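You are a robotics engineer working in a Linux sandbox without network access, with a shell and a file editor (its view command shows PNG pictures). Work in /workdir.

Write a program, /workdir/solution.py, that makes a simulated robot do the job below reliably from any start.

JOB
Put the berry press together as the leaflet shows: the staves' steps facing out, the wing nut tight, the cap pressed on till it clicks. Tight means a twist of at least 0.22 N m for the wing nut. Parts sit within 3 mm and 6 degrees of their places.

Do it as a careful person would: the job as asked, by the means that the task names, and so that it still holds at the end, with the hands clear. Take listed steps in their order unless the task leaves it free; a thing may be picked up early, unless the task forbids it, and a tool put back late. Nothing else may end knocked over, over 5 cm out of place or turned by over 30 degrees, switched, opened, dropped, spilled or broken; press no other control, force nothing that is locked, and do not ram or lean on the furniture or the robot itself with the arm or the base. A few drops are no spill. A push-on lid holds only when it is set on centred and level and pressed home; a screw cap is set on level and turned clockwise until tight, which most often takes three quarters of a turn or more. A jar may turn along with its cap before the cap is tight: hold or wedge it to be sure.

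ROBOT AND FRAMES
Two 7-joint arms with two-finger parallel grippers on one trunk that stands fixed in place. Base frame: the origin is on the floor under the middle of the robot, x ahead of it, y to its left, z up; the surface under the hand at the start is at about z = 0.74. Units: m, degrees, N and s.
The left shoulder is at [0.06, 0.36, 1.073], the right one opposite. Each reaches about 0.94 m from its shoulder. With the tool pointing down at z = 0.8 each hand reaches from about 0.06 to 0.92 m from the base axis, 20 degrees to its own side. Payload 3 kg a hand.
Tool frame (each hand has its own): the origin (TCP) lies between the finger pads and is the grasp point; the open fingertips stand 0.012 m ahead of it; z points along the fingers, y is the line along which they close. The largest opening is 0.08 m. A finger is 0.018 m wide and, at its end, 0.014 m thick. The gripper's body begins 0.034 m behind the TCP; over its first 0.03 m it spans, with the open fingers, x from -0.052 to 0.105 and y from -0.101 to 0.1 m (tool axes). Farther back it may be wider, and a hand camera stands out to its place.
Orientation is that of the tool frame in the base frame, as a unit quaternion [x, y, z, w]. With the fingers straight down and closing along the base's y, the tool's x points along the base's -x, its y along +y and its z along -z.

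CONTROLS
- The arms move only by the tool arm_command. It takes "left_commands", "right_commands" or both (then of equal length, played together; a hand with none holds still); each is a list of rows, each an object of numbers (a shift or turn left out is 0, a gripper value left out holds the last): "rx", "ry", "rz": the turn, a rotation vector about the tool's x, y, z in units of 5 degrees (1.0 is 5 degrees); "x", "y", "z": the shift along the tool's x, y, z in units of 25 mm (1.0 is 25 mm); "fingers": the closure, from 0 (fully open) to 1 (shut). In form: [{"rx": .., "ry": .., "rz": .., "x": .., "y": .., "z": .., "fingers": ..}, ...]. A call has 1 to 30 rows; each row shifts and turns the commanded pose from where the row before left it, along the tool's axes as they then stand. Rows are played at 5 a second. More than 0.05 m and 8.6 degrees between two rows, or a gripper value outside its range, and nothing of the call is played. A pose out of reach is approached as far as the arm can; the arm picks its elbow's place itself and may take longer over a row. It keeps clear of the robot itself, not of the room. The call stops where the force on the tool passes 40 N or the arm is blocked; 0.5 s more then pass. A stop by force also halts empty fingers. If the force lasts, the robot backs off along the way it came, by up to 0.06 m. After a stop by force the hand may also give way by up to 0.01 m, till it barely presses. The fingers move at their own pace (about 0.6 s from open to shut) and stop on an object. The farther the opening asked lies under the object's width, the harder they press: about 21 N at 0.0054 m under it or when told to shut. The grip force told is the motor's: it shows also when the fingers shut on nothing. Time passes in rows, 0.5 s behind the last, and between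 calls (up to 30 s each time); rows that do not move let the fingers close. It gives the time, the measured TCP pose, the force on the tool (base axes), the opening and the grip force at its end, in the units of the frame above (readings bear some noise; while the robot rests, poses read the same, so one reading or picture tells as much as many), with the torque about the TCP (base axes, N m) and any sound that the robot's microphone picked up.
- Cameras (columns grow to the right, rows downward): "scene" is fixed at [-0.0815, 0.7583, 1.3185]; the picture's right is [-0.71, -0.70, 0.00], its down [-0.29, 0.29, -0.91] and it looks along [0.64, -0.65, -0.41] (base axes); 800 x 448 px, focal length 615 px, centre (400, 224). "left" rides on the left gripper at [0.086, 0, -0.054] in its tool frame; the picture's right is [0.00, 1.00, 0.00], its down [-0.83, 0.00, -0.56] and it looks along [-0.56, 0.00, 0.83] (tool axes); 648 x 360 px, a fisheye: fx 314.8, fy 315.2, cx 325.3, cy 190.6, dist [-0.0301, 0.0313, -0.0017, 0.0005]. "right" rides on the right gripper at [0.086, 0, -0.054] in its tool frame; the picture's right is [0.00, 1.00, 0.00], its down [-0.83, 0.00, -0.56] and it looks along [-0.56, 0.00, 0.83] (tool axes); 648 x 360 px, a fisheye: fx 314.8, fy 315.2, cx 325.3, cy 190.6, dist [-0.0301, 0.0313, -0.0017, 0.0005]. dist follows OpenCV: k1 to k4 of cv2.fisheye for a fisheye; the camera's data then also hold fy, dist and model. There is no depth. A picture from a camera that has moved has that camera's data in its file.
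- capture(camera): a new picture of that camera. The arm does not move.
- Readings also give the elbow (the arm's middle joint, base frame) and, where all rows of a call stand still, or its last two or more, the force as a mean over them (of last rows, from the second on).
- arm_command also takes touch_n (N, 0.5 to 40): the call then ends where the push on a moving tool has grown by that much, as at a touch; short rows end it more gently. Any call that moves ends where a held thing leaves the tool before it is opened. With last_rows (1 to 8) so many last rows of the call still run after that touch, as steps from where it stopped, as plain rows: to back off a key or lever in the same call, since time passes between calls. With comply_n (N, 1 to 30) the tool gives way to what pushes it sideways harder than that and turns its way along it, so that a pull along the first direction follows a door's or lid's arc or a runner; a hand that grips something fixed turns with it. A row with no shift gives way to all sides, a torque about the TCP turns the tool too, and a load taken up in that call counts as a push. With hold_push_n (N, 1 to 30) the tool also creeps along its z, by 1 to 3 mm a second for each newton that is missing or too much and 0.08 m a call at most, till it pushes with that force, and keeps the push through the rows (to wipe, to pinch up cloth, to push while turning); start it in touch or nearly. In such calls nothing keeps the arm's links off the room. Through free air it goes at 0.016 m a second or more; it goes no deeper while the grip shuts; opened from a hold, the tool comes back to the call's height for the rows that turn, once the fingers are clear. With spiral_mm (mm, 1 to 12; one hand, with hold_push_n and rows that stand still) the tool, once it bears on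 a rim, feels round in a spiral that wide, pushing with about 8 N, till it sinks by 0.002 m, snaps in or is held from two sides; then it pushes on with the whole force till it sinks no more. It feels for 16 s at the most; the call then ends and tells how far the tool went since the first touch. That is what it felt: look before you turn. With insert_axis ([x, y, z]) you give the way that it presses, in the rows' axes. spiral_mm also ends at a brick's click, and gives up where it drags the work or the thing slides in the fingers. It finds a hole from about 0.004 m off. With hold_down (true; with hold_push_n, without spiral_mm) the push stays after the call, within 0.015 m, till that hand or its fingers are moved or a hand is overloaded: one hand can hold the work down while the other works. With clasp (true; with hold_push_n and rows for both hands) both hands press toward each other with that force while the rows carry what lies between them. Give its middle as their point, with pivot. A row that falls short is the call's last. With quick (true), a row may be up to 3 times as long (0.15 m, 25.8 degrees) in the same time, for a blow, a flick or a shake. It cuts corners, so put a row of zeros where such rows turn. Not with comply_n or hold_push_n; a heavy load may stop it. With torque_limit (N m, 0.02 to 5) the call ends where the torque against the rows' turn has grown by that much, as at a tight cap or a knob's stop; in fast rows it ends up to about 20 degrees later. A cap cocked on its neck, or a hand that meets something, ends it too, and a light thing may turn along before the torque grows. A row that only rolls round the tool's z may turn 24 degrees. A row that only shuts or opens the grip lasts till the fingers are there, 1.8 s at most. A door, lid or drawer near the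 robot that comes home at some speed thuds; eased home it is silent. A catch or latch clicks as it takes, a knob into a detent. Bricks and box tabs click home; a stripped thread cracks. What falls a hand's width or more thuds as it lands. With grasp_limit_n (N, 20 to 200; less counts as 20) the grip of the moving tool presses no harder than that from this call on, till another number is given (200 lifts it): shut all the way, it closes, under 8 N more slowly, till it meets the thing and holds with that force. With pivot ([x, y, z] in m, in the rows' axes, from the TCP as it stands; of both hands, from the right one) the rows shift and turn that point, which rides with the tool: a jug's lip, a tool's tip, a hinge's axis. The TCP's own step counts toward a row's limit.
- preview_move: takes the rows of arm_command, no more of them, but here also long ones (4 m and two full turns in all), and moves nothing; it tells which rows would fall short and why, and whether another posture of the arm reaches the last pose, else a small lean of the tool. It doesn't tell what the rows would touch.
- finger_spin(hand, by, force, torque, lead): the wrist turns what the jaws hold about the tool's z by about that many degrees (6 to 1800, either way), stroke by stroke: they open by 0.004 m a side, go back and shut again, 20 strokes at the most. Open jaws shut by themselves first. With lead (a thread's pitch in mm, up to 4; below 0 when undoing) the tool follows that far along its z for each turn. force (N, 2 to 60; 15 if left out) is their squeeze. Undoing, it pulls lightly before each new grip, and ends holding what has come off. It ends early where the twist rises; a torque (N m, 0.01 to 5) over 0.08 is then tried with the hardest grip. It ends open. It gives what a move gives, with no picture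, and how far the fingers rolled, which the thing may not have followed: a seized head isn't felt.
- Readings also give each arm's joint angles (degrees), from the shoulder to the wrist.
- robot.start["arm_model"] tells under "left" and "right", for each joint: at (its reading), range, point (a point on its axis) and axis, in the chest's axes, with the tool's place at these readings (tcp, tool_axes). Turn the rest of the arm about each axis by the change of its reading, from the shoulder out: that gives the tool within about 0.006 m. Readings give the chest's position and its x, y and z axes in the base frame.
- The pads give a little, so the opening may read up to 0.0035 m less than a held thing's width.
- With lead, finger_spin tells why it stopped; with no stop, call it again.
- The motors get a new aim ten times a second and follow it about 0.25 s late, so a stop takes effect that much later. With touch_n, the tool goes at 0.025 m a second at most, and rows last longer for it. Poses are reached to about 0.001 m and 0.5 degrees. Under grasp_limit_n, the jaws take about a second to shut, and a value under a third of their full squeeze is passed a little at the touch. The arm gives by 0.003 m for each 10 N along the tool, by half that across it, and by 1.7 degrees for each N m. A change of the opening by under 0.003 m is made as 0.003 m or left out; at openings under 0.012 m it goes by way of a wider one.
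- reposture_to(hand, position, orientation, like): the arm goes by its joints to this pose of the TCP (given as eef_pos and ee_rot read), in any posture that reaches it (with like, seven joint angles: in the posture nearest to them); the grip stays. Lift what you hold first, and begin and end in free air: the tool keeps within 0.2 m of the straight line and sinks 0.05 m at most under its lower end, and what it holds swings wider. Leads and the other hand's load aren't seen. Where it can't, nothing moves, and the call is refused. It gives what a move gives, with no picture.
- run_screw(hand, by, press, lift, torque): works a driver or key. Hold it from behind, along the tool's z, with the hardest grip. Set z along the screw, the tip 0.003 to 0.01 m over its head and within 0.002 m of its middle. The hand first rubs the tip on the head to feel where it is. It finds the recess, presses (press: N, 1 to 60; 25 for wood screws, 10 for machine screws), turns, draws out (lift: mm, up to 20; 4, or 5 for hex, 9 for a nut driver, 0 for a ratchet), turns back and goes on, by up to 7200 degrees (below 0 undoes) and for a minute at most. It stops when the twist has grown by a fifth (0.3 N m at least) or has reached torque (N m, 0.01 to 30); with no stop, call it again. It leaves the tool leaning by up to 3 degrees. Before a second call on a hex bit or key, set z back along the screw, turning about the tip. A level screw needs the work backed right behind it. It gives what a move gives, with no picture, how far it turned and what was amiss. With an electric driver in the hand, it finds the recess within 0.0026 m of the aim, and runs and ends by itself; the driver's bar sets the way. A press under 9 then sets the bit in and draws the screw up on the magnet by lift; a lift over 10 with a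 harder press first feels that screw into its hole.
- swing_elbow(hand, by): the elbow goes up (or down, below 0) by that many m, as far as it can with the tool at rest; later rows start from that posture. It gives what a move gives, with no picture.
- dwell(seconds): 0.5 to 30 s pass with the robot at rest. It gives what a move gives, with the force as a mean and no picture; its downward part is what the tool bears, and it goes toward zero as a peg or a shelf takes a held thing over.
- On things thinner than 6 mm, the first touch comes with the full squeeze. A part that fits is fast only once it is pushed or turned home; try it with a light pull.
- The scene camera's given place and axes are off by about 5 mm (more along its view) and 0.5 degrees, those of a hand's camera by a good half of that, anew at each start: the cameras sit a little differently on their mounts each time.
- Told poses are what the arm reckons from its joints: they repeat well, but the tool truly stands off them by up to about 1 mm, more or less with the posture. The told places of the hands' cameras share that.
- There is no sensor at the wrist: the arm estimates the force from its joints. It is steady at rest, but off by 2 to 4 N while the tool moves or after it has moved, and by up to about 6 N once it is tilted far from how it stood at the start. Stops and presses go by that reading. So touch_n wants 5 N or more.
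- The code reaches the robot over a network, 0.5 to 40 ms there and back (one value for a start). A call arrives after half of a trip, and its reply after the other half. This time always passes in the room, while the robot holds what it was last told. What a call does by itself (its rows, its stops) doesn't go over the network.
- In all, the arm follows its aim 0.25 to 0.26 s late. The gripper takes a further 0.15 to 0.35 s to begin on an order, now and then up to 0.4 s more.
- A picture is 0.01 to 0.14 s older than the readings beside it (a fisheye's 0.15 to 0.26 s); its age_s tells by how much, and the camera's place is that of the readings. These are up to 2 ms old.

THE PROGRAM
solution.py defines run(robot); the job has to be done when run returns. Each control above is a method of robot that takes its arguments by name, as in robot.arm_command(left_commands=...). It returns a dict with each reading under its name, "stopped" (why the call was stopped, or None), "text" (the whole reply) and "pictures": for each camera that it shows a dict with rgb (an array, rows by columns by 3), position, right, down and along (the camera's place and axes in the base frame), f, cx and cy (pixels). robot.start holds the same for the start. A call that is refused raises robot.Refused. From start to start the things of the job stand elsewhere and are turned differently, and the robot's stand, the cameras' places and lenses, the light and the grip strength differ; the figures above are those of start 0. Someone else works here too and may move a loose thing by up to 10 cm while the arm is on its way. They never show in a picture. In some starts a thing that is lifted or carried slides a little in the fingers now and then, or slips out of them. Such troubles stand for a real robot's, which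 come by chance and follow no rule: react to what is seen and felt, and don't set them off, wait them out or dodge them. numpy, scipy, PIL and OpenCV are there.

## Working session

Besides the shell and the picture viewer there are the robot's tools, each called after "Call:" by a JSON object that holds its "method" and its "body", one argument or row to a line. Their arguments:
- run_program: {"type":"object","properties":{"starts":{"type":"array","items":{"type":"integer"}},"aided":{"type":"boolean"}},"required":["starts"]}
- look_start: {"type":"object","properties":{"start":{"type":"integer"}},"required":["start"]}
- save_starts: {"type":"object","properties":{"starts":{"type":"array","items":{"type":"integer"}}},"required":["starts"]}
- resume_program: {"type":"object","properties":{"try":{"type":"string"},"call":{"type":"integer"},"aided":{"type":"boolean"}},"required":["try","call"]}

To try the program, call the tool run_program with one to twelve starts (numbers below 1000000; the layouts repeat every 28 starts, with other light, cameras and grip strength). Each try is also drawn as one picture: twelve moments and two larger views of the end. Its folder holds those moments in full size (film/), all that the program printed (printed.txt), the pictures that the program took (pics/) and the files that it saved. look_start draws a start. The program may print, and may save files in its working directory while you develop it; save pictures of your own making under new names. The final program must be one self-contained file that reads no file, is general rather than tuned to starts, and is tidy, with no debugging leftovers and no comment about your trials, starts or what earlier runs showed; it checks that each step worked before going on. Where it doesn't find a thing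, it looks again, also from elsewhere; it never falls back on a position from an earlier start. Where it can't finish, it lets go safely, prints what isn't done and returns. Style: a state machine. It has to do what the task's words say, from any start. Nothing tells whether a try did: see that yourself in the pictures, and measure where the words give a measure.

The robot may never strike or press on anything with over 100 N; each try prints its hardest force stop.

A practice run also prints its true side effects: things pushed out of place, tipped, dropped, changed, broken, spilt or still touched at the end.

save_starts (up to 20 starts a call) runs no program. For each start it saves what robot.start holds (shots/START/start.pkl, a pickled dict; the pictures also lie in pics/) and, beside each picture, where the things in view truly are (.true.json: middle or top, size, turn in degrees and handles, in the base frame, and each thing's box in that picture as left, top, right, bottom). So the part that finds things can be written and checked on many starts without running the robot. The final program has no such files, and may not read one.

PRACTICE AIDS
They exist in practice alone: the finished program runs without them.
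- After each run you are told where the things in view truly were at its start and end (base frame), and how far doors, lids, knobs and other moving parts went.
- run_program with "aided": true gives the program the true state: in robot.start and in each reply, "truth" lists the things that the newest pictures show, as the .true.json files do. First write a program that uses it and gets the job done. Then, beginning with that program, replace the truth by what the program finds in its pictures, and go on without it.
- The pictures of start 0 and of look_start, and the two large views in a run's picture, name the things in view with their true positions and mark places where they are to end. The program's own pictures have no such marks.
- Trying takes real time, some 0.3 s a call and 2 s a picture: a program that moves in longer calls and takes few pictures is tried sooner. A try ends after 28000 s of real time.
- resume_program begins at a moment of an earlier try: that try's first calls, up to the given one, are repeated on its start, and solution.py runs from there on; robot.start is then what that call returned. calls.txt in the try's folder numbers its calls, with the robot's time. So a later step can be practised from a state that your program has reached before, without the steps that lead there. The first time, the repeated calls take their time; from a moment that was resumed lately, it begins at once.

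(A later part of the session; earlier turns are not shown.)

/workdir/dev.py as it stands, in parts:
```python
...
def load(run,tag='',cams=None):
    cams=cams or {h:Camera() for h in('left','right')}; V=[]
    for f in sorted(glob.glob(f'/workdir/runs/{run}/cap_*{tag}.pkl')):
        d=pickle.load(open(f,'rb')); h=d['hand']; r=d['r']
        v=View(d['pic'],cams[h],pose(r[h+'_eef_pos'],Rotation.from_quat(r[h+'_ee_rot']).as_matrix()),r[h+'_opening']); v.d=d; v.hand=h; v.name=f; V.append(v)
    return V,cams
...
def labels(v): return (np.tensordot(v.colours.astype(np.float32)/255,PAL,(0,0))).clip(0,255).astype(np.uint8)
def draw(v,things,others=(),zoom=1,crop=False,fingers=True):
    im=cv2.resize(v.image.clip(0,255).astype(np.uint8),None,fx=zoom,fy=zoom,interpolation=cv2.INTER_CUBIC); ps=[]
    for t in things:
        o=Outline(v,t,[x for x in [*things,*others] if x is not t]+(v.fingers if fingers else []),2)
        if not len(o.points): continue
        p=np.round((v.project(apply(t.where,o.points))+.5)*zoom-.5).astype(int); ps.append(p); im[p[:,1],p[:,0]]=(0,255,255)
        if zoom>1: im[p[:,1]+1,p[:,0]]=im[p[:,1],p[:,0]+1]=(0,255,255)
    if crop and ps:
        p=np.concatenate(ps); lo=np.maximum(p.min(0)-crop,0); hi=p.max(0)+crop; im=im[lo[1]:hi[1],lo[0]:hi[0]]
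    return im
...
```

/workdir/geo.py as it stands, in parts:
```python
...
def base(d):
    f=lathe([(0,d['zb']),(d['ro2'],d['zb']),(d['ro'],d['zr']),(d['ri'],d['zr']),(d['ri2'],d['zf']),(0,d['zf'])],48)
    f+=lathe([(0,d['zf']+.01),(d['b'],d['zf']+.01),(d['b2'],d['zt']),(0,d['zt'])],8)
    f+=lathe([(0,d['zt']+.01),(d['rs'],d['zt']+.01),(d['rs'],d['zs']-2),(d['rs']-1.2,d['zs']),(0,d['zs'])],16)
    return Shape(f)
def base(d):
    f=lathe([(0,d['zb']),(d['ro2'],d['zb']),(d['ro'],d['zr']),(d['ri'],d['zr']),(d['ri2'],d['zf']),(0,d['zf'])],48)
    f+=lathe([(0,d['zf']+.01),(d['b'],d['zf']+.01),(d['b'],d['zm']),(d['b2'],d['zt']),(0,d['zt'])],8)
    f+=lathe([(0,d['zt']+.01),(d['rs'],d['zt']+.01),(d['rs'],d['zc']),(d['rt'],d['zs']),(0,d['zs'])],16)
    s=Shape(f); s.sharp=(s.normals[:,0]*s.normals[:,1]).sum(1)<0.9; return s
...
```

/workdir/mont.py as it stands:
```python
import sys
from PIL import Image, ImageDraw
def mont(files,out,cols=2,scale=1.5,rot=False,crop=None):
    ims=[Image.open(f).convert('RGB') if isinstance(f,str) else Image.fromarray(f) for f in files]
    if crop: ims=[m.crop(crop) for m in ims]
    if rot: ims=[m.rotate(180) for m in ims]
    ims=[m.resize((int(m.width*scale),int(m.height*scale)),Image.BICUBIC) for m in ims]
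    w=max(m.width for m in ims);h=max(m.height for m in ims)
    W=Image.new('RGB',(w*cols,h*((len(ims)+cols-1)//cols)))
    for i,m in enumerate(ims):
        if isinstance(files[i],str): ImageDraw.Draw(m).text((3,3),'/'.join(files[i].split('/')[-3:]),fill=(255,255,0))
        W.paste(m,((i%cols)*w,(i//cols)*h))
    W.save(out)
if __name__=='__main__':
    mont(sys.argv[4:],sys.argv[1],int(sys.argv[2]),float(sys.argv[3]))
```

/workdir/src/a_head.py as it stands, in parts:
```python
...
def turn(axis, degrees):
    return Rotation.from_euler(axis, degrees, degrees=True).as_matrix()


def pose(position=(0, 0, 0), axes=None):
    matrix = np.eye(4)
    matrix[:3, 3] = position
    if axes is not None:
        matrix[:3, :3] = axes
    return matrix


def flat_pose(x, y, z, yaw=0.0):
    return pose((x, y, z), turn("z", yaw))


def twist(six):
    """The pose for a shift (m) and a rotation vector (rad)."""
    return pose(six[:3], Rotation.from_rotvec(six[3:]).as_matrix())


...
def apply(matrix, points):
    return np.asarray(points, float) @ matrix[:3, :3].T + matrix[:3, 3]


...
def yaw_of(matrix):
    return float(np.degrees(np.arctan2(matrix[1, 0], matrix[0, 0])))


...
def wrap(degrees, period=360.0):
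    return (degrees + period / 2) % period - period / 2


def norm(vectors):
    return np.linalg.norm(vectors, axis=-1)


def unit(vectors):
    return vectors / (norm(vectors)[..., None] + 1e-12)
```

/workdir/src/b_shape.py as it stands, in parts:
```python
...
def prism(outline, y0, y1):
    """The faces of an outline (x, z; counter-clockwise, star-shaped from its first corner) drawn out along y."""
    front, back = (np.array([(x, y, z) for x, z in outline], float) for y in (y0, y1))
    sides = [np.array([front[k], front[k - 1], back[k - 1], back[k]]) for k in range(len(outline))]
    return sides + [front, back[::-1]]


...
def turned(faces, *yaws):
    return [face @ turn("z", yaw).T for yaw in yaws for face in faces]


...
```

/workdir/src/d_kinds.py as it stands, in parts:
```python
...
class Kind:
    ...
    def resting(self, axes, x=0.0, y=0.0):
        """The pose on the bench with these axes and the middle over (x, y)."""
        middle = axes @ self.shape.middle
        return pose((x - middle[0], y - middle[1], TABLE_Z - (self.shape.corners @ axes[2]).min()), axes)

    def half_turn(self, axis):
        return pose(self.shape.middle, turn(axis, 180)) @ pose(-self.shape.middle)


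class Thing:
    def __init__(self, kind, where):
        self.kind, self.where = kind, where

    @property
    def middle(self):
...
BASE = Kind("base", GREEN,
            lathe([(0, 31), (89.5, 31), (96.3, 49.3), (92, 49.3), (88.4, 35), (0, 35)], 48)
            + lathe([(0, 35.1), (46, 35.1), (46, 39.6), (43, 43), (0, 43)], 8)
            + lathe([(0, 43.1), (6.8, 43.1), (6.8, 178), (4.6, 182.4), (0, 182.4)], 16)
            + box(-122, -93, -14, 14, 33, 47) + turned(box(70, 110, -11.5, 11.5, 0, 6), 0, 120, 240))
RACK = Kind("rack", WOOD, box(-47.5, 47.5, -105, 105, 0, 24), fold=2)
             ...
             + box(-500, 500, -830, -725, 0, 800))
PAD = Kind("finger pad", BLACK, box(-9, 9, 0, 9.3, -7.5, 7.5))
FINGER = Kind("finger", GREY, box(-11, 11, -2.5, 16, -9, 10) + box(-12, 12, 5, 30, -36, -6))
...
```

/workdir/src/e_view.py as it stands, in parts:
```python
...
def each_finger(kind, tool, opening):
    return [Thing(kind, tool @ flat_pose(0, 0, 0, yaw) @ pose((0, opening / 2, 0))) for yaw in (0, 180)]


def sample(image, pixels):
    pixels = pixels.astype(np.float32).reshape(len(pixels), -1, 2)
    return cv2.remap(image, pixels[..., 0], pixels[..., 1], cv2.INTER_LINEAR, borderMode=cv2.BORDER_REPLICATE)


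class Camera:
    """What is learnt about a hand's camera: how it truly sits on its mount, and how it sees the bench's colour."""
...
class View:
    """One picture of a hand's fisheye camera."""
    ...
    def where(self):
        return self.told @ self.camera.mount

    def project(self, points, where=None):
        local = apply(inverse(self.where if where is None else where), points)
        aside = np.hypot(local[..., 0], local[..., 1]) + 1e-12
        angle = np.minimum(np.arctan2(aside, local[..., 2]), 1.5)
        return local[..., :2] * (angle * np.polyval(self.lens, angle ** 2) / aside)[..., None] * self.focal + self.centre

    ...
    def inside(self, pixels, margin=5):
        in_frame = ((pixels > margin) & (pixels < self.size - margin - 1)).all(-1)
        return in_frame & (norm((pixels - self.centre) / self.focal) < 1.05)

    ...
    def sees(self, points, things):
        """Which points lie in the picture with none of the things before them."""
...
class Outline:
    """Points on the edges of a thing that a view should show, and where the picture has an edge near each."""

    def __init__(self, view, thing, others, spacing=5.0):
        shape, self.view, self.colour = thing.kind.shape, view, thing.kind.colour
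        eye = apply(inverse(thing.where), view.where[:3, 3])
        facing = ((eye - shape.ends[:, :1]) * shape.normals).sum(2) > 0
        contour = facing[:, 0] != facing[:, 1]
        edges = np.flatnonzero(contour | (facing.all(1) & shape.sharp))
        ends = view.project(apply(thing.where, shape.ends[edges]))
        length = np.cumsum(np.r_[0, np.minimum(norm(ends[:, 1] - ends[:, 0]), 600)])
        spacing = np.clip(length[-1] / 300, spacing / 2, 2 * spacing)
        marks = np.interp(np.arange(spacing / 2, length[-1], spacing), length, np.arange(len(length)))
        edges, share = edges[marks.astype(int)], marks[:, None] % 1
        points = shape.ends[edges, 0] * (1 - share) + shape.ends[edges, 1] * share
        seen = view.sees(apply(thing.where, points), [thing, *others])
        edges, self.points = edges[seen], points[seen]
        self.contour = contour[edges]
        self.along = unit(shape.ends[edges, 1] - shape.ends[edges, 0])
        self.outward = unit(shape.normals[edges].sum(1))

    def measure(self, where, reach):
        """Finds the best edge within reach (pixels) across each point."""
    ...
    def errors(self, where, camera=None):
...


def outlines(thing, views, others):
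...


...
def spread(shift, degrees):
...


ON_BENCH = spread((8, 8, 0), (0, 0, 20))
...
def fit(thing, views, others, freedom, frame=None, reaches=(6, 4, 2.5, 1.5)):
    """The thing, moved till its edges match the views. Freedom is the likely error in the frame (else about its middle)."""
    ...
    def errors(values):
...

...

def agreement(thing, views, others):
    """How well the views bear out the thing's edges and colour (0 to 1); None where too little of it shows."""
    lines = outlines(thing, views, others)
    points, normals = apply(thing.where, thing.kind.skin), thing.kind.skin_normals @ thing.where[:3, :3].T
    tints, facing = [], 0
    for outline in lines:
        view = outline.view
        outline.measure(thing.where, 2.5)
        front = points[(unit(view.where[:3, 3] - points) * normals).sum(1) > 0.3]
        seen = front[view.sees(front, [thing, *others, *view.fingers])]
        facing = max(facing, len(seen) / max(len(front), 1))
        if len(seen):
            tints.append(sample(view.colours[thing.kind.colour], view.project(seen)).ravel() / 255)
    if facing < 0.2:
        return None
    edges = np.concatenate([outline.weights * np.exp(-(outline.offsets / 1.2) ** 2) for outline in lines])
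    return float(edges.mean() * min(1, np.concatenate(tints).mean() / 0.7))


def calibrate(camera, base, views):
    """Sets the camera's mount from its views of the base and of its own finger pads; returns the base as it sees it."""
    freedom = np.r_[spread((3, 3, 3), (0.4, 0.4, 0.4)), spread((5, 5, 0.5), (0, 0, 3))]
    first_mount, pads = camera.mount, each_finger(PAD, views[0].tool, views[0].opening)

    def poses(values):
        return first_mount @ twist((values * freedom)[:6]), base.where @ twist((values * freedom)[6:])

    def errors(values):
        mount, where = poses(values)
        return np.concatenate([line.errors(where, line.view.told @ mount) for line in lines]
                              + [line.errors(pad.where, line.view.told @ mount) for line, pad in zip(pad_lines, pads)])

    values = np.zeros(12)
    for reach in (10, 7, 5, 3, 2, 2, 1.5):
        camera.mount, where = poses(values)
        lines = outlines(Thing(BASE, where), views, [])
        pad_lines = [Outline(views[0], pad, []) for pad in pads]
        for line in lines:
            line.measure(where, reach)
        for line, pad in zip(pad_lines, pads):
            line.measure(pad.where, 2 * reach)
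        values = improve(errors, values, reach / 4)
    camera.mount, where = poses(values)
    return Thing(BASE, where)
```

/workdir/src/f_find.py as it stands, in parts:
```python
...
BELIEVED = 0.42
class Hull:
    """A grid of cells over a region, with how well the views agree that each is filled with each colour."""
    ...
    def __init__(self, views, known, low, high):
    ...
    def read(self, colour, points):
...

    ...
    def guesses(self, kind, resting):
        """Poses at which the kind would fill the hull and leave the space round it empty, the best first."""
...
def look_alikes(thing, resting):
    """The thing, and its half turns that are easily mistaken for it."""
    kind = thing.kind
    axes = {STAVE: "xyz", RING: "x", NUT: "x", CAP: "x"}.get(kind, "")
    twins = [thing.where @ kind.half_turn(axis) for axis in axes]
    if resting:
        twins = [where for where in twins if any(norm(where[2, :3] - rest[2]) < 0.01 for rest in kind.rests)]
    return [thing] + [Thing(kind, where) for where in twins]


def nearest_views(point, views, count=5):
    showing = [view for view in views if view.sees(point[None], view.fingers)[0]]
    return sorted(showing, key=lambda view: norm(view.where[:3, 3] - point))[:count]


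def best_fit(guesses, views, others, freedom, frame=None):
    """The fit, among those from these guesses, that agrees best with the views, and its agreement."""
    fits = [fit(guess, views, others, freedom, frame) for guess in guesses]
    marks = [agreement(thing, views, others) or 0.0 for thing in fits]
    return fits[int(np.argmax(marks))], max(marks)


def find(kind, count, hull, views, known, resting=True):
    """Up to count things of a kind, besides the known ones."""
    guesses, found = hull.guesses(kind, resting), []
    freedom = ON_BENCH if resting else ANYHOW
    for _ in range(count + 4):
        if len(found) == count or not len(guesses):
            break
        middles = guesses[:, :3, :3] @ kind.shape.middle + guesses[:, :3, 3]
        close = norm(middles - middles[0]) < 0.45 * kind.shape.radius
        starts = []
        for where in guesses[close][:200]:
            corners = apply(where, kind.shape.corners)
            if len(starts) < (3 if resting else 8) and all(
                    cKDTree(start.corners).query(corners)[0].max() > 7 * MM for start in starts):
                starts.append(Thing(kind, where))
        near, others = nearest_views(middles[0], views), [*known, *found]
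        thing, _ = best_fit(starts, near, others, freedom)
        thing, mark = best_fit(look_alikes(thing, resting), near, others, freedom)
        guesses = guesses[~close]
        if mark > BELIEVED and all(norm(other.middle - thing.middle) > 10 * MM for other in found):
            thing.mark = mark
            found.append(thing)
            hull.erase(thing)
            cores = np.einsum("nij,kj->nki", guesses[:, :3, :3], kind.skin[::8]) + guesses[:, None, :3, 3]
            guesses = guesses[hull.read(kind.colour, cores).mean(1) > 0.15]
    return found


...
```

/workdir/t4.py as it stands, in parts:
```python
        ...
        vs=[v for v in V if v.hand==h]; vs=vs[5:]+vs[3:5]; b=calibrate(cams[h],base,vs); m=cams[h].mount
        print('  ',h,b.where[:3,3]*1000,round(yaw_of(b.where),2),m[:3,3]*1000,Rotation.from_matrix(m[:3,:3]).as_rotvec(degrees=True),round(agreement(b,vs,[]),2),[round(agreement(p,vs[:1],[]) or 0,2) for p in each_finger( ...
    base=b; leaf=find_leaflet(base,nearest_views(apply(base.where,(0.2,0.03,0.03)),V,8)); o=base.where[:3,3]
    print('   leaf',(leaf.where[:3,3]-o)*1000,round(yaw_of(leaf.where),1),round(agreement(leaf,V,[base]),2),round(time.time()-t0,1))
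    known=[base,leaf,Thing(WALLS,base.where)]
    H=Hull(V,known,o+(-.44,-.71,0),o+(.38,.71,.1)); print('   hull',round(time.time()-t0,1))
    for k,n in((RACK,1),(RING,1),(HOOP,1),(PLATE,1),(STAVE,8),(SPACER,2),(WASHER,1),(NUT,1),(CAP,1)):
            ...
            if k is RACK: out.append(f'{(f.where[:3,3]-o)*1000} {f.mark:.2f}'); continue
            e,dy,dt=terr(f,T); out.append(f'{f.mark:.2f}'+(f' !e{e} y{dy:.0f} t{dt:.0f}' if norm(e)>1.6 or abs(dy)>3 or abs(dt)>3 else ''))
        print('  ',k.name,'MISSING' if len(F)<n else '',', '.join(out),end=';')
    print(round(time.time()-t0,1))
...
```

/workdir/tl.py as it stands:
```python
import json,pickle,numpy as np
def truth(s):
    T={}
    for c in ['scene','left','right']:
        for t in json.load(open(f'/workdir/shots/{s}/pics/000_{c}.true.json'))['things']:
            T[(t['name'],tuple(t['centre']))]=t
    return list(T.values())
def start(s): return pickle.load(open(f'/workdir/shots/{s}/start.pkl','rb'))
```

```bash
cd /workdir; python3 - <<'E'
s=open('src/e_view.py').read()
s=s.replace('''        spacing = np.clip(length[-1] / 300, spacing / 2, 2 * spacing)
        marks = np.interp(np.arange(spacing / 2, length[-1], spacing), length, np.arange(len(length)))
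''','''        self.spacing = np.clip(length[-1] / 200, 2.5, 10)
        marks = np.interp(np.arange(self.spacing / 2, length[-1], self.spacing), length, np.arange(len(length)))
''').replace("def __init__(self, view, thing, others, spacing=5.0):","def __init__(self, view, thing, others):")
a=s.index("def agreement("); b=s.index("def calibrate(")
s=s[:a]+'''def rate(thing, views, others):
    """Notes on the thing how much of it shows, what share of that the views bear out, and the weight of that evidence."""
    points, normals = apply(thing.where, thing.kind.skin), thing.kind.skin_normals @ thing.where[:3, :3].T
    tints, matches = [], []
    thing.shown = thing.agreement = thing.evidence = 0.0
    for outline in outlines(thing, views, others):
        view = outline.view
        front = points[(unit(view.where[:3, 3] - points) * normals).sum(1) > 0.3]
        seen = front[view.sees(front, [thing, *others, *view.fingers])]
        if len(seen):
            outline.measure(thing.where, 2.5)
            matches.append(outline.weights * np.exp(-(outline.offsets / 1.2) ** 2))
            tints.append(sample(view.colours[thing.kind.colour], view.project(seen)).ravel() / 255)
            thing.shown = max(thing.shown, len(seen) / len(front))
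            thing.evidence += outline.spacing * (matches[-1] - 0.3).sum()
    if matches:
        tint = min(1.0, np.concatenate(tints).mean() / 0.7)
        thing.agreement, thing.evidence = np.concatenate(matches).mean() * tint, thing.evidence * tint
    return thing


def best_fit(guesses, views, others, freedom, frame=None):
    """The fit, among those from these guesses, with the most evidence."""
    fits = [rate(fit(guess, views, others, freedom, frame), views, others) for guess in guesses]
    return max(fits, key=lambda thing: thing.evidence)


'''+s[b:]
open('src/e_view.py','w').write(s)
s=open('src/d_kinds.py').read()
s=s.replace('''        self.kind, self.where = kind, where
''','''        self.kind, self.where = kind, where
        self.shown = self.agreement = self.evidence = 0.0
''')
s=s.replace('''    def half_turn(self, axis):
        return pose(self.shape.middle, turn(axis, 180)) @ pose(-self.shape.middle)
''','''    def half_turn(self, axis):
        return pose(self.shape.middle, turn(axis, 180)) @ pose(-self.shape.middle)
''')
open('src/d_kinds.py','w').write(s)
s=open('src/f_find.py').read()
a=s.index("def best_fit("); b=s.index("def find(")
s=s[:a]+s[b:]
s=s.replace('''        thing, _ = best_fit(starts, near, others, freedom)
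        thing, mark = best_fit(look_alikes(thing, resting), near, others, freedom)
''','''        thing = best_fit(look_alikes(best_fit(starts, near, others, freedom), resting), near, others, freedom)
''').replace("if mark > BELIEVED and","if thing.agreement > BELIEVED and").replace("            thing.mark = mark\n","")
s=s.replace('''    twins = [thing.where @ kind.half_turn(axis) for axis in axes]
''','''    twins = [thing.where @ kind.half_turn(axis) for axis in axes]
    if kind is BASE:
        twins = [thing.where @ flat_pose(0, 0, 0, yaw) for yaw in range(15, 360, 15)]
''')
open('src/f_find.py','w').write(s)
s=open('dev.py').read().replace("(v.fingers if fingers else []),2)","(v.fingers if fingers else []))"); open('dev.py','w').write(s)
s=open('t4.py').read()
s=s.replace(".mark",".agreement").replace("round(agreement(b,vs,[]),2),[round(agreement(p,vs[:1],[]) or 0,2) for p in each_finger(PAD,vs[0].tool,.08)]","round(rate(b,vs,[]).agreement,2)").replace("agreement(leaf,V,[base])","rate(leaf,V,[base]).agreement").replace("norm(e)>1.6","norm(e)>2.2").replace("print('   hull',round(time.time()-t0,1))","")
open('t4.py','w').write(s)
E
(python3 t4.py 30 32 34 36 38 40 > o1.txt & python3 t4.py 42 44 49 50 52 55 > o2.txt; wait); cat o1.txt o2.txt
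```

```text
30 base [726.69 102.78 740.  ] 0.0 0.75 1.5
   left [729.67 100.45 740.67] 0.04 [-2.89  2.63  0.36] [-0.1   0.1   0.17] 0.77 1.7
   right [729.09 100.44 740.12] -0.02 [-0.01  1.33 -4.02] [-0.06  0.18  0.01] 0.73 1.9
   leaf [194.1   74.44   0.  ] 3.4 0.77 2.2
   rack  [ 57.02 270.21  -0.12] 0.61;   socket ring  0.58;   top hoop  0.70;   pressing plate  0.82;   stave  0.67, 0.76, 0.66, 0.70, 0.71, 0.67, 0.65, 0.66;   spacer  0.72, 0.76;   washer  0.72;   wing nut  0.65;   cap  0.57 !e[-1.33 -0.13  1.95] y0 t90;11.8
42 base [731.12 -44.53 740.  ] 0.1 0.72 1.2
   left [731.04 -49.79 740.5 ] -0.18 [1.44 0.08 3.72] [-0.    0.13  0.13] 0.7 1.4
   right [730.59 -49.03 740.7 ] 0.06 [-4.36  0.12 -2.95] [ 0.03  0.03 -0.03] 0.76 1.5
   leaf [197.84  20.     0.  ] 0.1 0.76 1.9
   rack  [ 56.44 270.42  -0.7 ] 0.64;   socket ring  0.58;   top hoop  0.69;   pressing plate  0.66;   stave  0.74, 0.62, 0.73, 0.63, 0.61, 0.67, 0.63, 0.71;   spacer  0.65, 0.59;   washer  0.75;   wing nut  0.70;   cap  0.68;11.6
44 base [683.47 -98.61 740.  ] 0.1 0.67 1.4
   left [680.77 -99.86 740.3 ] -0.43 [ 2.31 -3.12 -5.18] [-0.2  -0.16  0.14] 0.7 1.6
   right [680.41 -99.22 740.87] -0.02 [-3.22 -1.91 -3.99] [ 0.12  0.36 -0.18] 0.81 1.7
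   leaf [201.27  70.46   0.  ] -1.1 0.76 2.1
   rack  [ 57.28 270.62  -0.87] 0.57;   socket ring  0.65;   top hoop  0.66;   pressing plate  0.85;   stave  0.67, 0.67, 0.69, 0.72, 0.64, 0.59, 0.61 !e[0.74 0.42 0.5 ] y-3 t0, 0.61 !e[1.49 1.72 0.5 ] y0 t0;   spacer  0.62, 0.64 !e[2.  1.3 0. ] y0 t0;   washer  0.71;   wing nut  0.76;   cap  0.73;11.8Traceback (most recent call last):
  File "/workdir/t4.py", line 7, in <module>
    H=Hull(first,[],(0.45,-0.35,.74),(0.95,0.35,.80)); base=find(BASE,1,H,first,[])[0]; print(s,'base',base.where[:3,3]*1000,round(yaw_of(base.where),1),round(base.agreement,2),round(time.time()-t0,1))
                                                            ~~~~~~~~~~~~~~~~~~~~~~~^^^
IndexError: list index out of range
Traceback (most recent call last):
  File "/workdir/t4.py", line 7, in <module>
    H=Hull(first,[],(0.45,-0.35,.74),(0.95,0.35,.80)); base=find(BASE,1,H,first,[])[0]; print(s,'base',base.where[:3,3]*1000,round(yaw_of(base.where),1),round(base.agreement,2),round(time.time()-t0,1))
                                                            ~~~~~~~~~~~~~~~~~~~~~~~^^^
IndexError: list index out of range
```

```bash
cd /workdir; cat > t5.py <<'E'
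exec(open('dev.py').read())
V,cams=load('022_start32'); first=[V[4],V[13]]
H=Hull(first,[],(0.45,-0.35,.74),(0.95,0.35,.80)); G=H.guesses(BASE,True); print(len(G),[(g[:3,3]*1000,round(yaw_of(g))) for g in G[:4]])
t=rate(fit(Thing(BASE,G[0]),first,[],ON_BENCH),first,[]); print(t.where[:3,3],yaw_of(t.where),t.agreement)
ims=[draw(v,[t]) for v in first]
V,cams=load('022_start30'); m,W=pickle.load(open('world30.pkl','rb'))
for h in cams: cams[h].mount=m[h]
for v in (V[5],V[14]):
    im=draw(v,each_finger(PAD,v.tool,.08),zoom=4,crop=20,fingers=False); ims.append(np.concatenate([im[:,:330],im[:,-330:]],1))
mont(ims,'pics/a.png',2,1.3)
E
python3 t5.py
```

```text
27896 [(array([677.13,   1.01, 740.  ]), 0), (array([681.1 ,   0.92, 740.  ]), 2), (array([681.1 ,  -3.08, 740.  ]), 2), (array([681.17,  -2.89, 740.  ]), -2)]
[ 0.68 -0.    0.74] -0.3924153951900191 0.5747347880488864
```

View /workdir/pics/a.png

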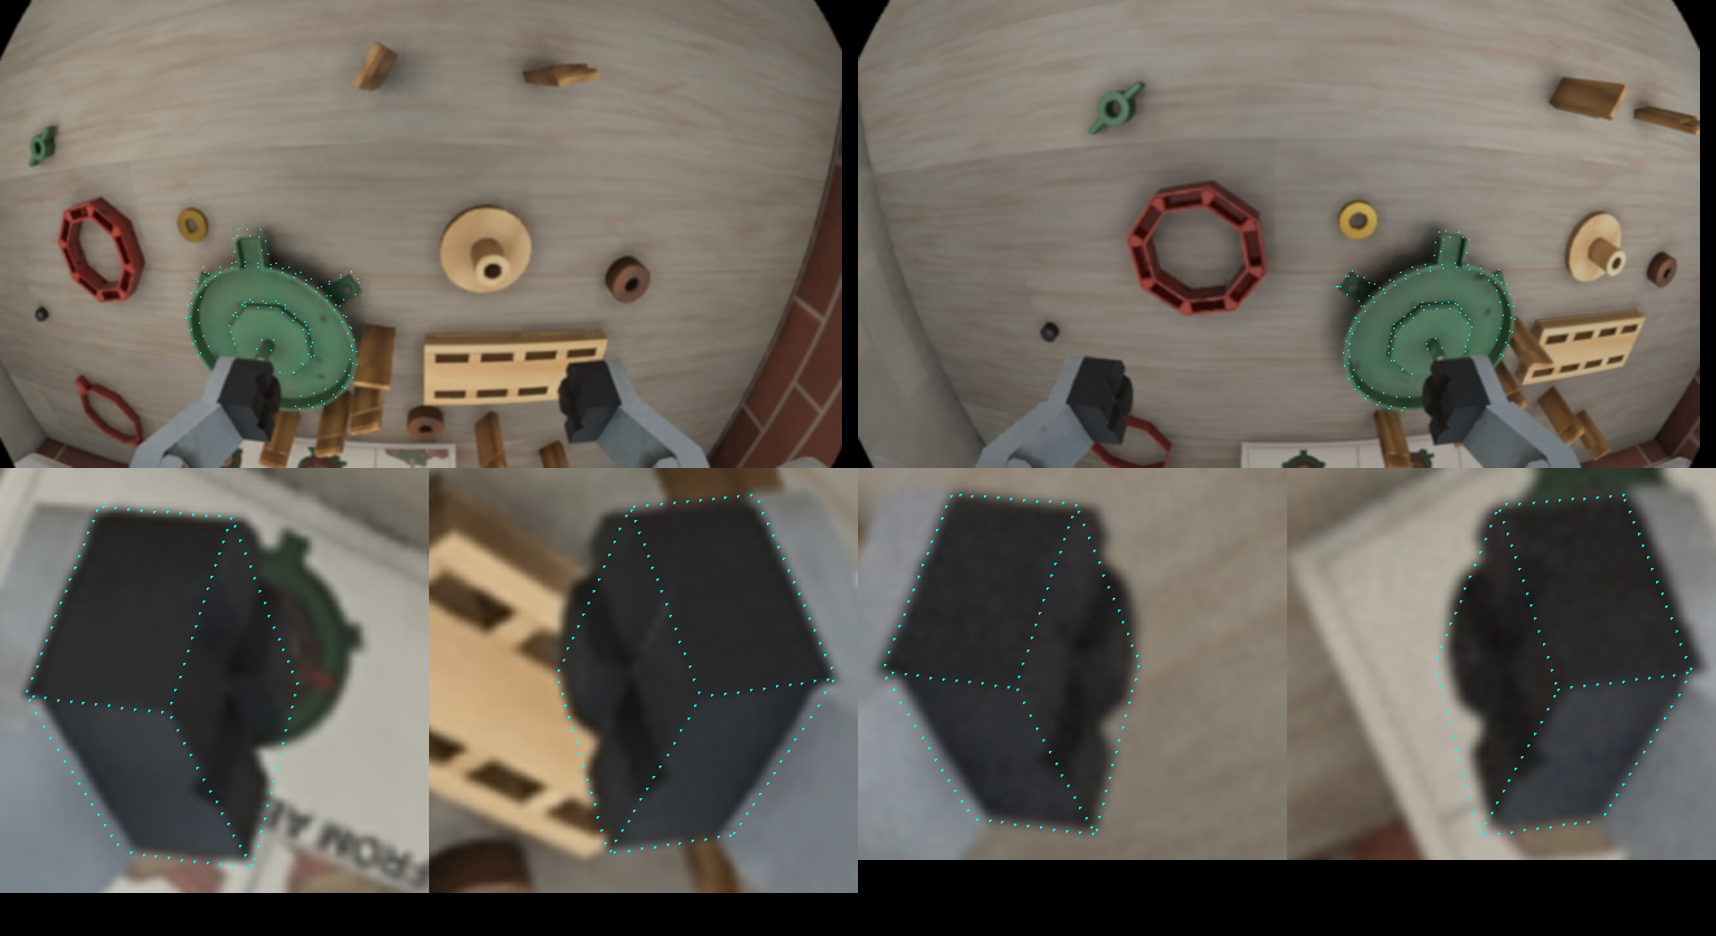

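```bash
cd /workdir; python3 - <<'E'
s=open('src/f_find.py').read()
s=s.replace('''def nearest_views(point, views, count=5):
    showing = [view for view in views if view.sees(point[None], view.fingers)[0]]
    return sorted(showing, key=lambda view: norm(view.where[:3, 3] - point))[:count]
''','''def nearest_views(point, views, count=5):
    showing = [view for view in views if view.inside(view.project(point))]
    return sorted(showing, key=lambda view: norm(view.where[:3, 3] - point))[:count]
''')
open('src/f_find.py','w').write(s)
E
cat > t6.py <<'E'
import os; os.environ['OPENBLAS_NUM_THREADS']='1'
exec(open('dev.py').read())
from scipy.optimize import least_squares
# joint: mounts per camera + base per camera + shared pad dims
data=[]
for s in '30 32 34 36 38 40 42 44 49 50 52 55'.split():
    V,cams=load(f'022_start{s}'); first=[V[4],V[13]]
    H=Hull(first,[],(0.45,-0.35,.74),(0.95,0.35,.80)); base=find(BASE,1,H,first,[])[0]
    for h in cams:
        vs=[v for v in V if v.hand==h]; vs=vs[5:]+vs[3:5]; b=calibrate(cams[h],base,vs)
        L=outlines(b,vs,[]); [l.measure(b.where,2) for l in L]; PL=[]
        for v in vs[:3]:
            for p in each_finger(PAD,v.tool,.08):
                l=Outline(v,p,[]); l.measure(p.where,4); l.weights*=l.points[:,1]>3*MM; PL.append((l,p,l.points.copy()))
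        data.append((cams[h].mount,b.where,L,PL,s,h))
    for v in V: v.image=v.colours=None; v.d=None
def res(x,d,D):
    m,w,L,PL=d[:4]; m=m@twist(x[:6]*1e-3); w=w@twist(np.r_[x[6:9],0,0,x[9]]*1e-3); out=[l.errors(w,l.view.told@m) for l in L]
    for l,p,P in PL:
        l.points=P*[D[0]/9,D[1]/9.3,D[2]/7.5]+[0,0,D[3]*MM]; out.append(l.errors(p.where,l.view.told@m)*.6)
    return np.concatenate(out)
D=np.array([9,9.3,7.5,0.]); X=np.zeros((len(data),10))
for it in range(4):
    A=np.zeros((4,4)); g=np.zeros(4); keep=[]
    for x,d in zip(X,data):
        r=res(x,d,D); J=np.column_stack([(res(x+.01*k,d,D)-r)/.01 for k in np.eye(10)]); K=np.column_stack([(res(x,d,D+.01*k)-r)/.01 for k in np.eye(4)]); w=1/(1+(r/.5)**2)
        Hi=np.linalg.inv((J.T*w)@J+1e-3*np.eye(10)); B=(J.T*w)@K; gj=(J.T*w)@r; A+=(K.T*w)@K-B.T@Hi@B; g+=(K.T*w)@r-B.T@Hi@gj; keep.append((Hi,B,gj))
    dD=-np.linalg.solve(A,g); D+=dD
    for x,(Hi,B,gj) in zip(X,keep): x-=Hi@(gj+B@dD)
    print(D)
for x,d in zip(X,data):
    m=d[0]@twist(x[:6]*1e-3); w=d[1]@twist(np.r_[x[6:9],0,0,x[9]]*1e-3); print(d[4],d[5][0],w[:3,3]*1000,round(yaw_of(w),2),m[:3,3]*1000,Rotation.from_matrix(m[:3,:3]).as_rotvec(degrees=True),np.median(abs(res(x,d,D))).round(2))
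E
python3 t6.py
```

```text
Traceback (most recent call last):
  File "/workdir/t6.py", line 8, in <module>
    H=Hull(first,[],(0.45,-0.35,.74),(0.95,0.35,.80)); base=find(BASE,1,H,first,[])[0]
                                                            ~~~~~~~~~~~~~~~~~~~~~~~^^^
IndexError: list index out of range
```

```bash
cd /workdir; cat > t5.py <<'E'
import os; os.environ['OPENBLAS_NUM_THREADS']='1'
exec(open('dev.py').read())
import tl
ims=[]
for s in range(28):
    st=tl.start(s); V=[View(st['pictures'][h],Camera(),pose(st[h+'_eef_pos'],Rotation.from_quat(st[h+'_ee_rot']).as_matrix()),.08) for h in('left','right')]
    H=Hull(V,[],(0.45,-0.35,.74),(0.95,0.35,.80)); G=H.guesses(BASE,True)
    t=best_fit([Thing(BASE,G[0])],V,[],ON_BENCH); t=best_fit(look_alikes(t,True),V,[],ON_BENCH); print(s,(t.where[:2,3]*1000).round(),round(yaw_of(t.where)),round(t.agreement,2),round(t.shown,2),end=' | ')
    if t.agreement<.42: ims+=[draw(v,[t]) for v in V]
if ims: mont(ims[:6],'pics/a.png',2,1)
E
python3 t5.py
```

```text
0 [683.  55.] 0 0.52 0.71 | 1 [677. 100.] -104 0.53 0.71 | 2 [722.  98.] -1 0.51 0.71 | 3 [681. -48.] 0 0.47 0.75 | 4 [679.   2.] 0 0.61 0.7 | 5 [678.  46.] 0 0.56 0.71 | 6 [678. -48.] 60 0.49 0.74 | 7 [677.   0.] 0 0.61 0.72 | 8 [680. -51.] -68 0.52 0.74 | 9 [678. -48.] 0 0.68 0.74 | 10 [682.  42.] 0 0.5 0.71 | 11 [674. -98.] 1 0.52 0.74 | 12 [679.  44.] -3 0.44 0.72 | 13 [ 679. -103.] 1 0.57 0.71 | 14 [729. -48.] 121 0.47 0.73 | 15 [682.  42.] 0 0.47 0.7 | 16 [ 681. -103.] 0 0.58 0.72 | 17 [677.  -1.] -1 0.52 0.71 | 18 [ 681. -102.] 1 0.6 0.71 | 19 [680.  48.] 136 0.5 0.71 | 20 [682. -48.] -135 0.49 0.67 | 21 [678.  -8.] -119 0.47 0.68 | 22 [683.  -3.] 0 0.59 0.72 | 23 [677.  46.] 0 0.6 0.71 | 24 [678. -54.] -1 0.59 0.74 | 25 [675.  -1.] 125 0.52 0.71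 | 26 [684. -96.] 180 0.41 0.73 | 27 [676. -53.] -1 0.57 0.74 | 
```

```bash
cd /workdir; sed -i 's/def find(kind, count, hull, views, known, resting=True):/def find(kind, count, hull, views, known, resting=True, believed=BELIEVED):/; s/if thing.agreement > BELIEVED and/if thing.agreement > believed and/' src/f_find.py
sed -i 's/base=find(BASE,1,H,first,\[\])\[0\]/base=find(BASE,1,H,first,[],believed=.25)[0]/; s/b=calibrate(cams\[h\],base,vs)/b=calibrate(cams[h],base,vs); b=calibrate(cams[h],best_fit(look_alikes(b,True),vs[:3],[],ON_BENCH),vs)/' t4.py t6.py; python3 t6.py
```

```text
[9.03 9.3  7.41 1.05]
[9.08 9.26 7.36 1.47]
[9.1  9.23 7.35 1.65]
[9.11 9.2  7.34 1.74]
30 l [729.65 100.47 739.42] 0.06 [-3.06  2.03  1.5 ] [-0.08  0.13  0.16] 0.16
30 r [729.14 100.46 738.36] -0.03 [-0.38  0.02 -2.58] [-0.1   0.24  0.03] 0.19
32 l [681.02   0.45 739.34] 0.05 [-0.28 -0.37 -2.25] [ 0.21  0.41 -0.29] 0.17
32 r [679.31  -0.17 739.65] -0.07 [1.16 0.8  2.79] [-0.04  0.13  0.05] 0.12
34 l [679.25 -51.35 739.62] -0.12 [-1.72  2.31 -1.78] [ 0.03  0.31 -0.03] 0.21
34 r [680.67 -51.41 740.74] -0.11 [ 2.7  -0.83 -1.75] [-0.54 -0.21 -0.11] 0.24
36 l [679.97 -49.98 738.64] -0.21 [-0.42  0.24 -5.26] [ 0.07 -0.1   0.14] 0.18
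36 r [680.3  -51.25 739.04] -0.16 [-0.07  3.01 -2.02] [-0.47 -0.02 -0.22] 0.17
38 l [679.24  50.96 738.76] 0.2 [-2.57 -1.23 -7.29] [-0.14  0.39  0.2 ] 0.17
38 r [679.05  50.67 738.93] 0.11 [-0.42  0.86  2.16] [-0.12  0.31 -0.  ] 0.17
40 l [680.33  50.04 738.94] 0.06 [ 0.58 -0.4  -2.79] [0.31 0.31 0.31] 0.19
40 r [679.78  48.76 739.49] -0.06 [ 1.02  1.18 -2.25] [-0.14  0.15  0.09] 0.21
42 l [731.13 -49.76 739.03] -0.13 [ 0.86 -1.05  4.89] [-0.05  0.23  0.13] 0.18
42 r [730.61 -49.13 739.1 ] 0.02 [-3.72 -1.22 -1.74] [-0.04 -0.09 -0.  ] 0.2
44 l [680.94 -99.92 738.54] -0.39 [ 1.84 -4.25 -3.87] [-0.22 -0.08  0.11] 0.22
44 r [680.38 -99.24 739.33] -0.11 [-2.83 -3.43 -2.88] [ 0.02  0.28 -0.15] 0.16
49 l [679.77  -0.37 739.34] -0.1 [-3.03  3.28  0.87] [ 0.4  -0.05  0.18] 0.13
49 r [679.57  -1.12 739.28] -0.08 [ 1.25 -2.1  -6.24] [-0.12  0.09  0.11] 0.15
50 l [679.65  -0.64 739.86] -0.04 [-0.32  0.67 -3.19] [-0.12  0.2  -0.11] 0.16
50 r [680.9   -0.65 739.64] -0.08 [ 1.21 -2.71  2.1 ] [-0.31  0.1   0.34] 0.18
52 l [679.94 -50.19 739.35] -0.13 [ 3.26  4.49 -8.73] [-0.1   0.48  0.19] 0.19
52 r [678.68 -49.28 739.97] -134.7 [ 0.91 -0.35 -7.06] [-0.25  0.12  0.01] 0.22
55 l [680.33 -50.04 739.42] 0.07 [ 1.1  -0.61  0.74] [-0.23 -0.06  0.15] 0.18
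55 r [680.76 -50.65 739.59] -0.2 [ 3.99 -4.09  1.8 ] [-0.1  -0.35 -0.11] 0.16
```

```bash
cd /workdir; python3 - <<'E'
s=open('src/d_kinds.py').read()
s=s.replace("box(-9, 9, 0, 9.3, -7.5, 7.5)","box(-9.1, 9.1, 0, 9.2, -6.6, 8.1)")
s=s.replace("+ box(-122, -93, -14, 14, 33, 47) +","+ turned(prism([(-14, 32), (14, 32), (14, 35), (-14, 35)], 93, 123) + box(11.5, 14, 95, 123, 35.1, 46)\n                     + box(-14, -11.5, 95, 123, 35.1, 46), 90)\n            +")
open('src/d_kinds.py','w').write(s)
s=open('src/e_view.py').read()
s=s.replace("spread((5, 5, 0.5), (0, 0, 3))","spread((5, 5, 1), (0, 0, 3))")
s=s.replace("            line.measure(pad.where, 2 * reach)\n","            line.measure(pad.where, 2.5 * reach)\n            line.weights *= line.points[:, 1] > 3 * MM  # the gripping face is grooved\n")
open('src/e_view.py','w').write(s)
s=open('t4.py').read()
a=s.index("    for h in cams:"); b=s.index("    base=b;")
s=s[:a]+'''    VS={h:[v for v in V if v.hand==h][3:][::-1] for h in cams}
    for h in cams: base=calibrate(cams[h],base,VS[h])
    AV=VS['left']+VS['right']; R=[rate(fit(x,AV[:4],[],ON_BENCH),AV,[]) for x in look_alikes(base,True)]; R.sort(key=lambda t:-t.evidence); print('   ',[(round(yaw_of(t.where)),round(t.evidence)) for t in R if abs(wrap(yaw_of(t.where)))>3 or t is R[0]][:3],end='')
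    for h in cams: b=calibrate(cams[h],R[0],VS[h]); print(b.where[:3,3]*1000,round(yaw_of(b.where),2),end='')
    b.where[2,3]=.74
'''+s[b:]
s=s.replace("print('  ',k.name,'MISSING' if len(F)<n else '',', '.join(out),end=';')","print('',k.name[:5],'MISSING' if len(F)<n else '',' '.join(out),end=';')").replace("print(s,'base',base.where[:3,3]*1000,round(yaw_of(base.where),1),round(base.agreement,2),round(time.time()-t0,1))","print(s,end='')").replace("norm(e)>2.2","norm(e)>2.5")
open('t4.py','w').write(s)
E
(python3 t4.py 30 32 34 36 38 40 > o1.txt & python3 t4.py 42 44 49 50 52 55 > o2.txt; wait); cat o1.txt o2.txt
```

```text
30    [(0, 11327), (-135, 10242), (-179, 10120)][729.65 100.42 740.16] -0.01[729.29 100.32 739.17] -0.09   leaf [193.6   74.24   0.  ] 3.5 0.8 4.0
 rack  [ 56.67 270.     0.  ] 0.61; socke  0.58; top h  0.68; press  0.82; stave  0.73 0.70 0.76 0.73 0.69 0.73 0.70 0.74; space  0.72 0.77; washe  0.71; wing   0.67; cap  0.51 !e[-1.11  0.88  1.95] y0 t90;14.4
32    [(0, 10422), (-135, 9199), (-180, 9180)][680.93   0.38 740.32] 0.03[679.34  -0.12 740.45] 0.01   leaf [203.47   0.15   0.  ] -0.1 0.68 4.4
 rack  [ 57.45 271.04   0.  ] 0.66; socke  0.60; top h  0.70; press  0.83; stave  0.66 0.60 0.80 0.64 0.69 0.70 0.56 0.85; space  0.70 0.71; washe  0.76; wing   0.71; cap  0.74;15.2
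34    [(0, 8964), (-180, 8353), (90, 8237)][679.38 -51.36 739.83] 0.04[680.64 -51.39 741.16] -0.09   leaf [162.19  29.09   0.  ] -4.5 0.71 4.2
 rack  [ 54.6  270.68   0.  ] 0.55; socke  0.54; top h  0.68 !e[ 0.72 -2.65  0.  ] y0 t0; press  0.75; stave  0.56 0.62 0.51 0.67 0.70 0.64 0.72 0.46 !e[ 0.03 -1.31  0.5 ] y18 t0; space  0.55 0.63; washe  0.70; wing   0.64; cap  0.50 !e[ 0.38 -2.12  1.95] y0 t90;14.7
36    [(0, 10955), (179, 10017), (135, 9904)][680.08 -50.04 739.38] -0.06[680.32 -51.17 739.57] -0.08   leaf [197.88  19.97   0.  ] -0.1 0.77 4.2
 rack  [ 55.6  271.47   0.  ] 0.54; socke  0.63; top h  0.71; press  0.86; stave  0.72 0.72 0.68 0.78 0.78 0.77 0.70 0.67; space  0.68 0.65; washe  0.75; wing   0.73; cap  0.49 !e[-0.69 -0.01  1.95] y0 t90;14.1
38    [(0, 14122), (134, 12989), (180, 12902)][679.2   50.9  739.86] 0.09[679.04  50.72 740.04] 0.02   leaf [197.24  26.23   0.  ] 2.3 0.78 4.3
 rack  [ 55.61 270.45   0.  ] 0.58; socke  0.64; top h  0.73; press  0.84; stave  0.81 0.76 0.80 0.81 0.78 0.71 0.77 0.63; space  0.68 0.70; washe  0.77; wing   0.74; cap  0.65;14.2
40    [(0, 11095), (-180, 10000), (134, 9976)][680.31  50.   739.94] -0.02[679.8   48.75 740.45] -0.09   leaf [194.18   1.37   0.  ] 1.7 0.77 3.9
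 rack  [ 57.11 271.36   0.  ] 0.62; socke  0.62; top h  0.66; press  0.85; stave  0.68 0.68 0.70 0.68 0.69 0.81 !e[-0.4  -1.06  0.5 ] y-153 t-0 0.75 0.77; space  0.74 0.72; washe  0.75; wing   0.75; cap  0.71 !e[-0.43 -1.28  0.  ] y0 t180;14.2
42    [(0, 10530), (-135, 9493), (135, 9469)][731.07 -49.73 739.91] -0.05[730.48 -49.18 740.28] -0.03   leaf [198.08  20.04   0.  ] 0.0 0.85 4.2
 rack  [ 56.44 270.37   0.  ] 0.63; socke  0.59; top h  0.71; press  0.75; stave  0.64 0.77 0.68 0.71 0.65 0.76 0.73 0.71; space  0.65 0.62; washe  0.75; wing   0.69; cap  0.74;14.7
44    [(0, 11308), (-135, 10324), (179, 10278)][680.63 -99.77 740.11] -0.47[680.28 -99.32 740.33] -0.11   leaf [201.62  70.5    0.  ] -1.2 0.75 4.1
 rack  [ 57.19 270.53   0.  ] 0.58; socke  0.66; top h  0.72; press  0.87; stave  0.69 0.73 0.67 0.65 0.67 0.65 0.73 0.60; space  0.60 0.62; washe  0.70; wing   0.75; cap MISSING ;14.6
49    [(0, 13353), (90, 12091), (45, 12029)][679.78  -0.36 739.84] 0.02[679.55  -1.04 740.44] 0.01   leaf [208.16  24.69   0.  ] -0.7 0.78 4.3
 rack  [ 56.57 271.03   0.  ] 0.60; socke  0.65; top h  0.78; press  0.84; stave  0.77 0.69 0.83 0.75 0.84 0.79 0.72 0.77; space  0.70 0.74; washe  0.78; wing   0.75; cap  0.82;15.0
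50    [(0, 11237), (135, 10210), (-45, 10203)][679.64  -0.63 740.4 ] -0.06[680.84  -0.57 740.35] -0.02   leaf [203.89  10.51   0.  ] 0.5 0.74 4.4
 rack  [ 55.3  270.77   0.  ] 0.59; socke  0.58; top h  0.66; press  0.82; stave  0.72 0.76 0.71 0.72 0.73 0.64 0.71 0.67; space  0.67 0.72; washe  0.68; wing   0.61; cap MISSING ;14.7
52    [(0, 10027), (134, 8895), (45, 8877)][679.85 -50.2  739.98] -0.05[678.6  -49.37 740.29] 0.03   leaf [198.73  19.87   0.  ] -0.1 0.77 4.1
 rack  [ 57.28 270.13   0.  ] 0.58; socke  0.66; top h  0.71; press  0.83; stave  0.78 0.78 0.60 0.75 0.74 0.69 0.74 0.69; space  0.63 0.68; washe  0.72; wing   0.70; cap  0.56 !e[0.53 1.04 1.95] y0 t90;14.0
55    [(0, 12490), (179, 11209), (45, 11179)][680.36 -50.05 740.23] 0.06[680.76 -50.55 740.3 ] -0.01   leaf [173.41  22.47   0.  ] 3.7 0.79 4.0
 rack  [ 55.72 271.3    0.  ] 0.59; socke  0.60; top h  0.70; press  0.81; stave  0.66 0.70 0.71 0.70 0.65 0.69 0.86 0.66; space  0.71 0.66; washe  0.70; wing   0.67; cap  0.57 !e[ 0.54 -1.26  1.95] y0 t90;13.8
```

```bash
cd /workdir; cat >> dev.py <<'E'
KIND={k.name:k for k in(BASE,RACK,LEAFLET,WALLS,RING,STAVE,HOOP,PLATE,SPACER,WASHER,NUT,CAP)}
def world(s):
    V,cams=load(f'022_start{s}'); m,W=pickle.load(open(f'/workdir/world{s}.pkl','rb'))
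    for h in cams: cams[h].mount=m[h]
    T=list({(x['name'],tuple(x['centre'])):x for v in V for x in v.d['truth']}.values())
    return V,[Thing(KIND[n],w) for n,w in W],T
E
cat > t7.py <<'E'
exec(open('dev.py').read())
ims=[]
for s in (44,50,30,36):
    V,K,T=world(s); c=[x for x in T if x['name']=='spindle cap'][0]['centre']; N=nearest_views(np.array(c),V)
    t=Thing(CAP,CAP.resting(np.eye(3),*c[:2])); t=rate(fit(t,N,[],ON_BENCH),N,[]); print(s,c,len(N),t.agreement,t.evidence)
    H=Hull(V,K[:3],np.array(c)-(.05,.05,.009),np.array(c)+(.05,.05,.09)); print(H.fill[BLACK].max(),(H.fill[BLACK]>60).sum(),len(H.guesses(CAP,True)))
    for v in N[:3]:
        u=v.project(t.middle).astype(int); sl=np.s_[max(0,u[1]-18):u[1]+18,max(0,u[0]-18):u[0]+18]
        ims+=[draw(v,[t],zoom=7)[max(0,u[1]-18)*7:(u[1]+18)*7,max(0,u[0]-18)*7:(u[0]+18)*7],cv2.resize(labels(v)[sl],None,fx=7,fy=7)]
    ims+=[ims[-1]*0]*(-len(ims)%6)
mont(ims,'pics/a.png',6,1)
E
python3 t7.py
```

```text
44 [0.785, -0.481, 0.749] 5 0.7148748043325296 222.44704466950265
238 55 293
50 [0.663, -0.352, 0.749] 5 0.5211085955485082 155.00930394960739
239 64 333
30 [0.631, -0.297, 0.749] 5 0.626490012593355 200.10381981581716
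240 75 374
36 [0.453, -0.386, 0.749] 5 0.6297327518456951 179.96878904195356
234 80 424
```

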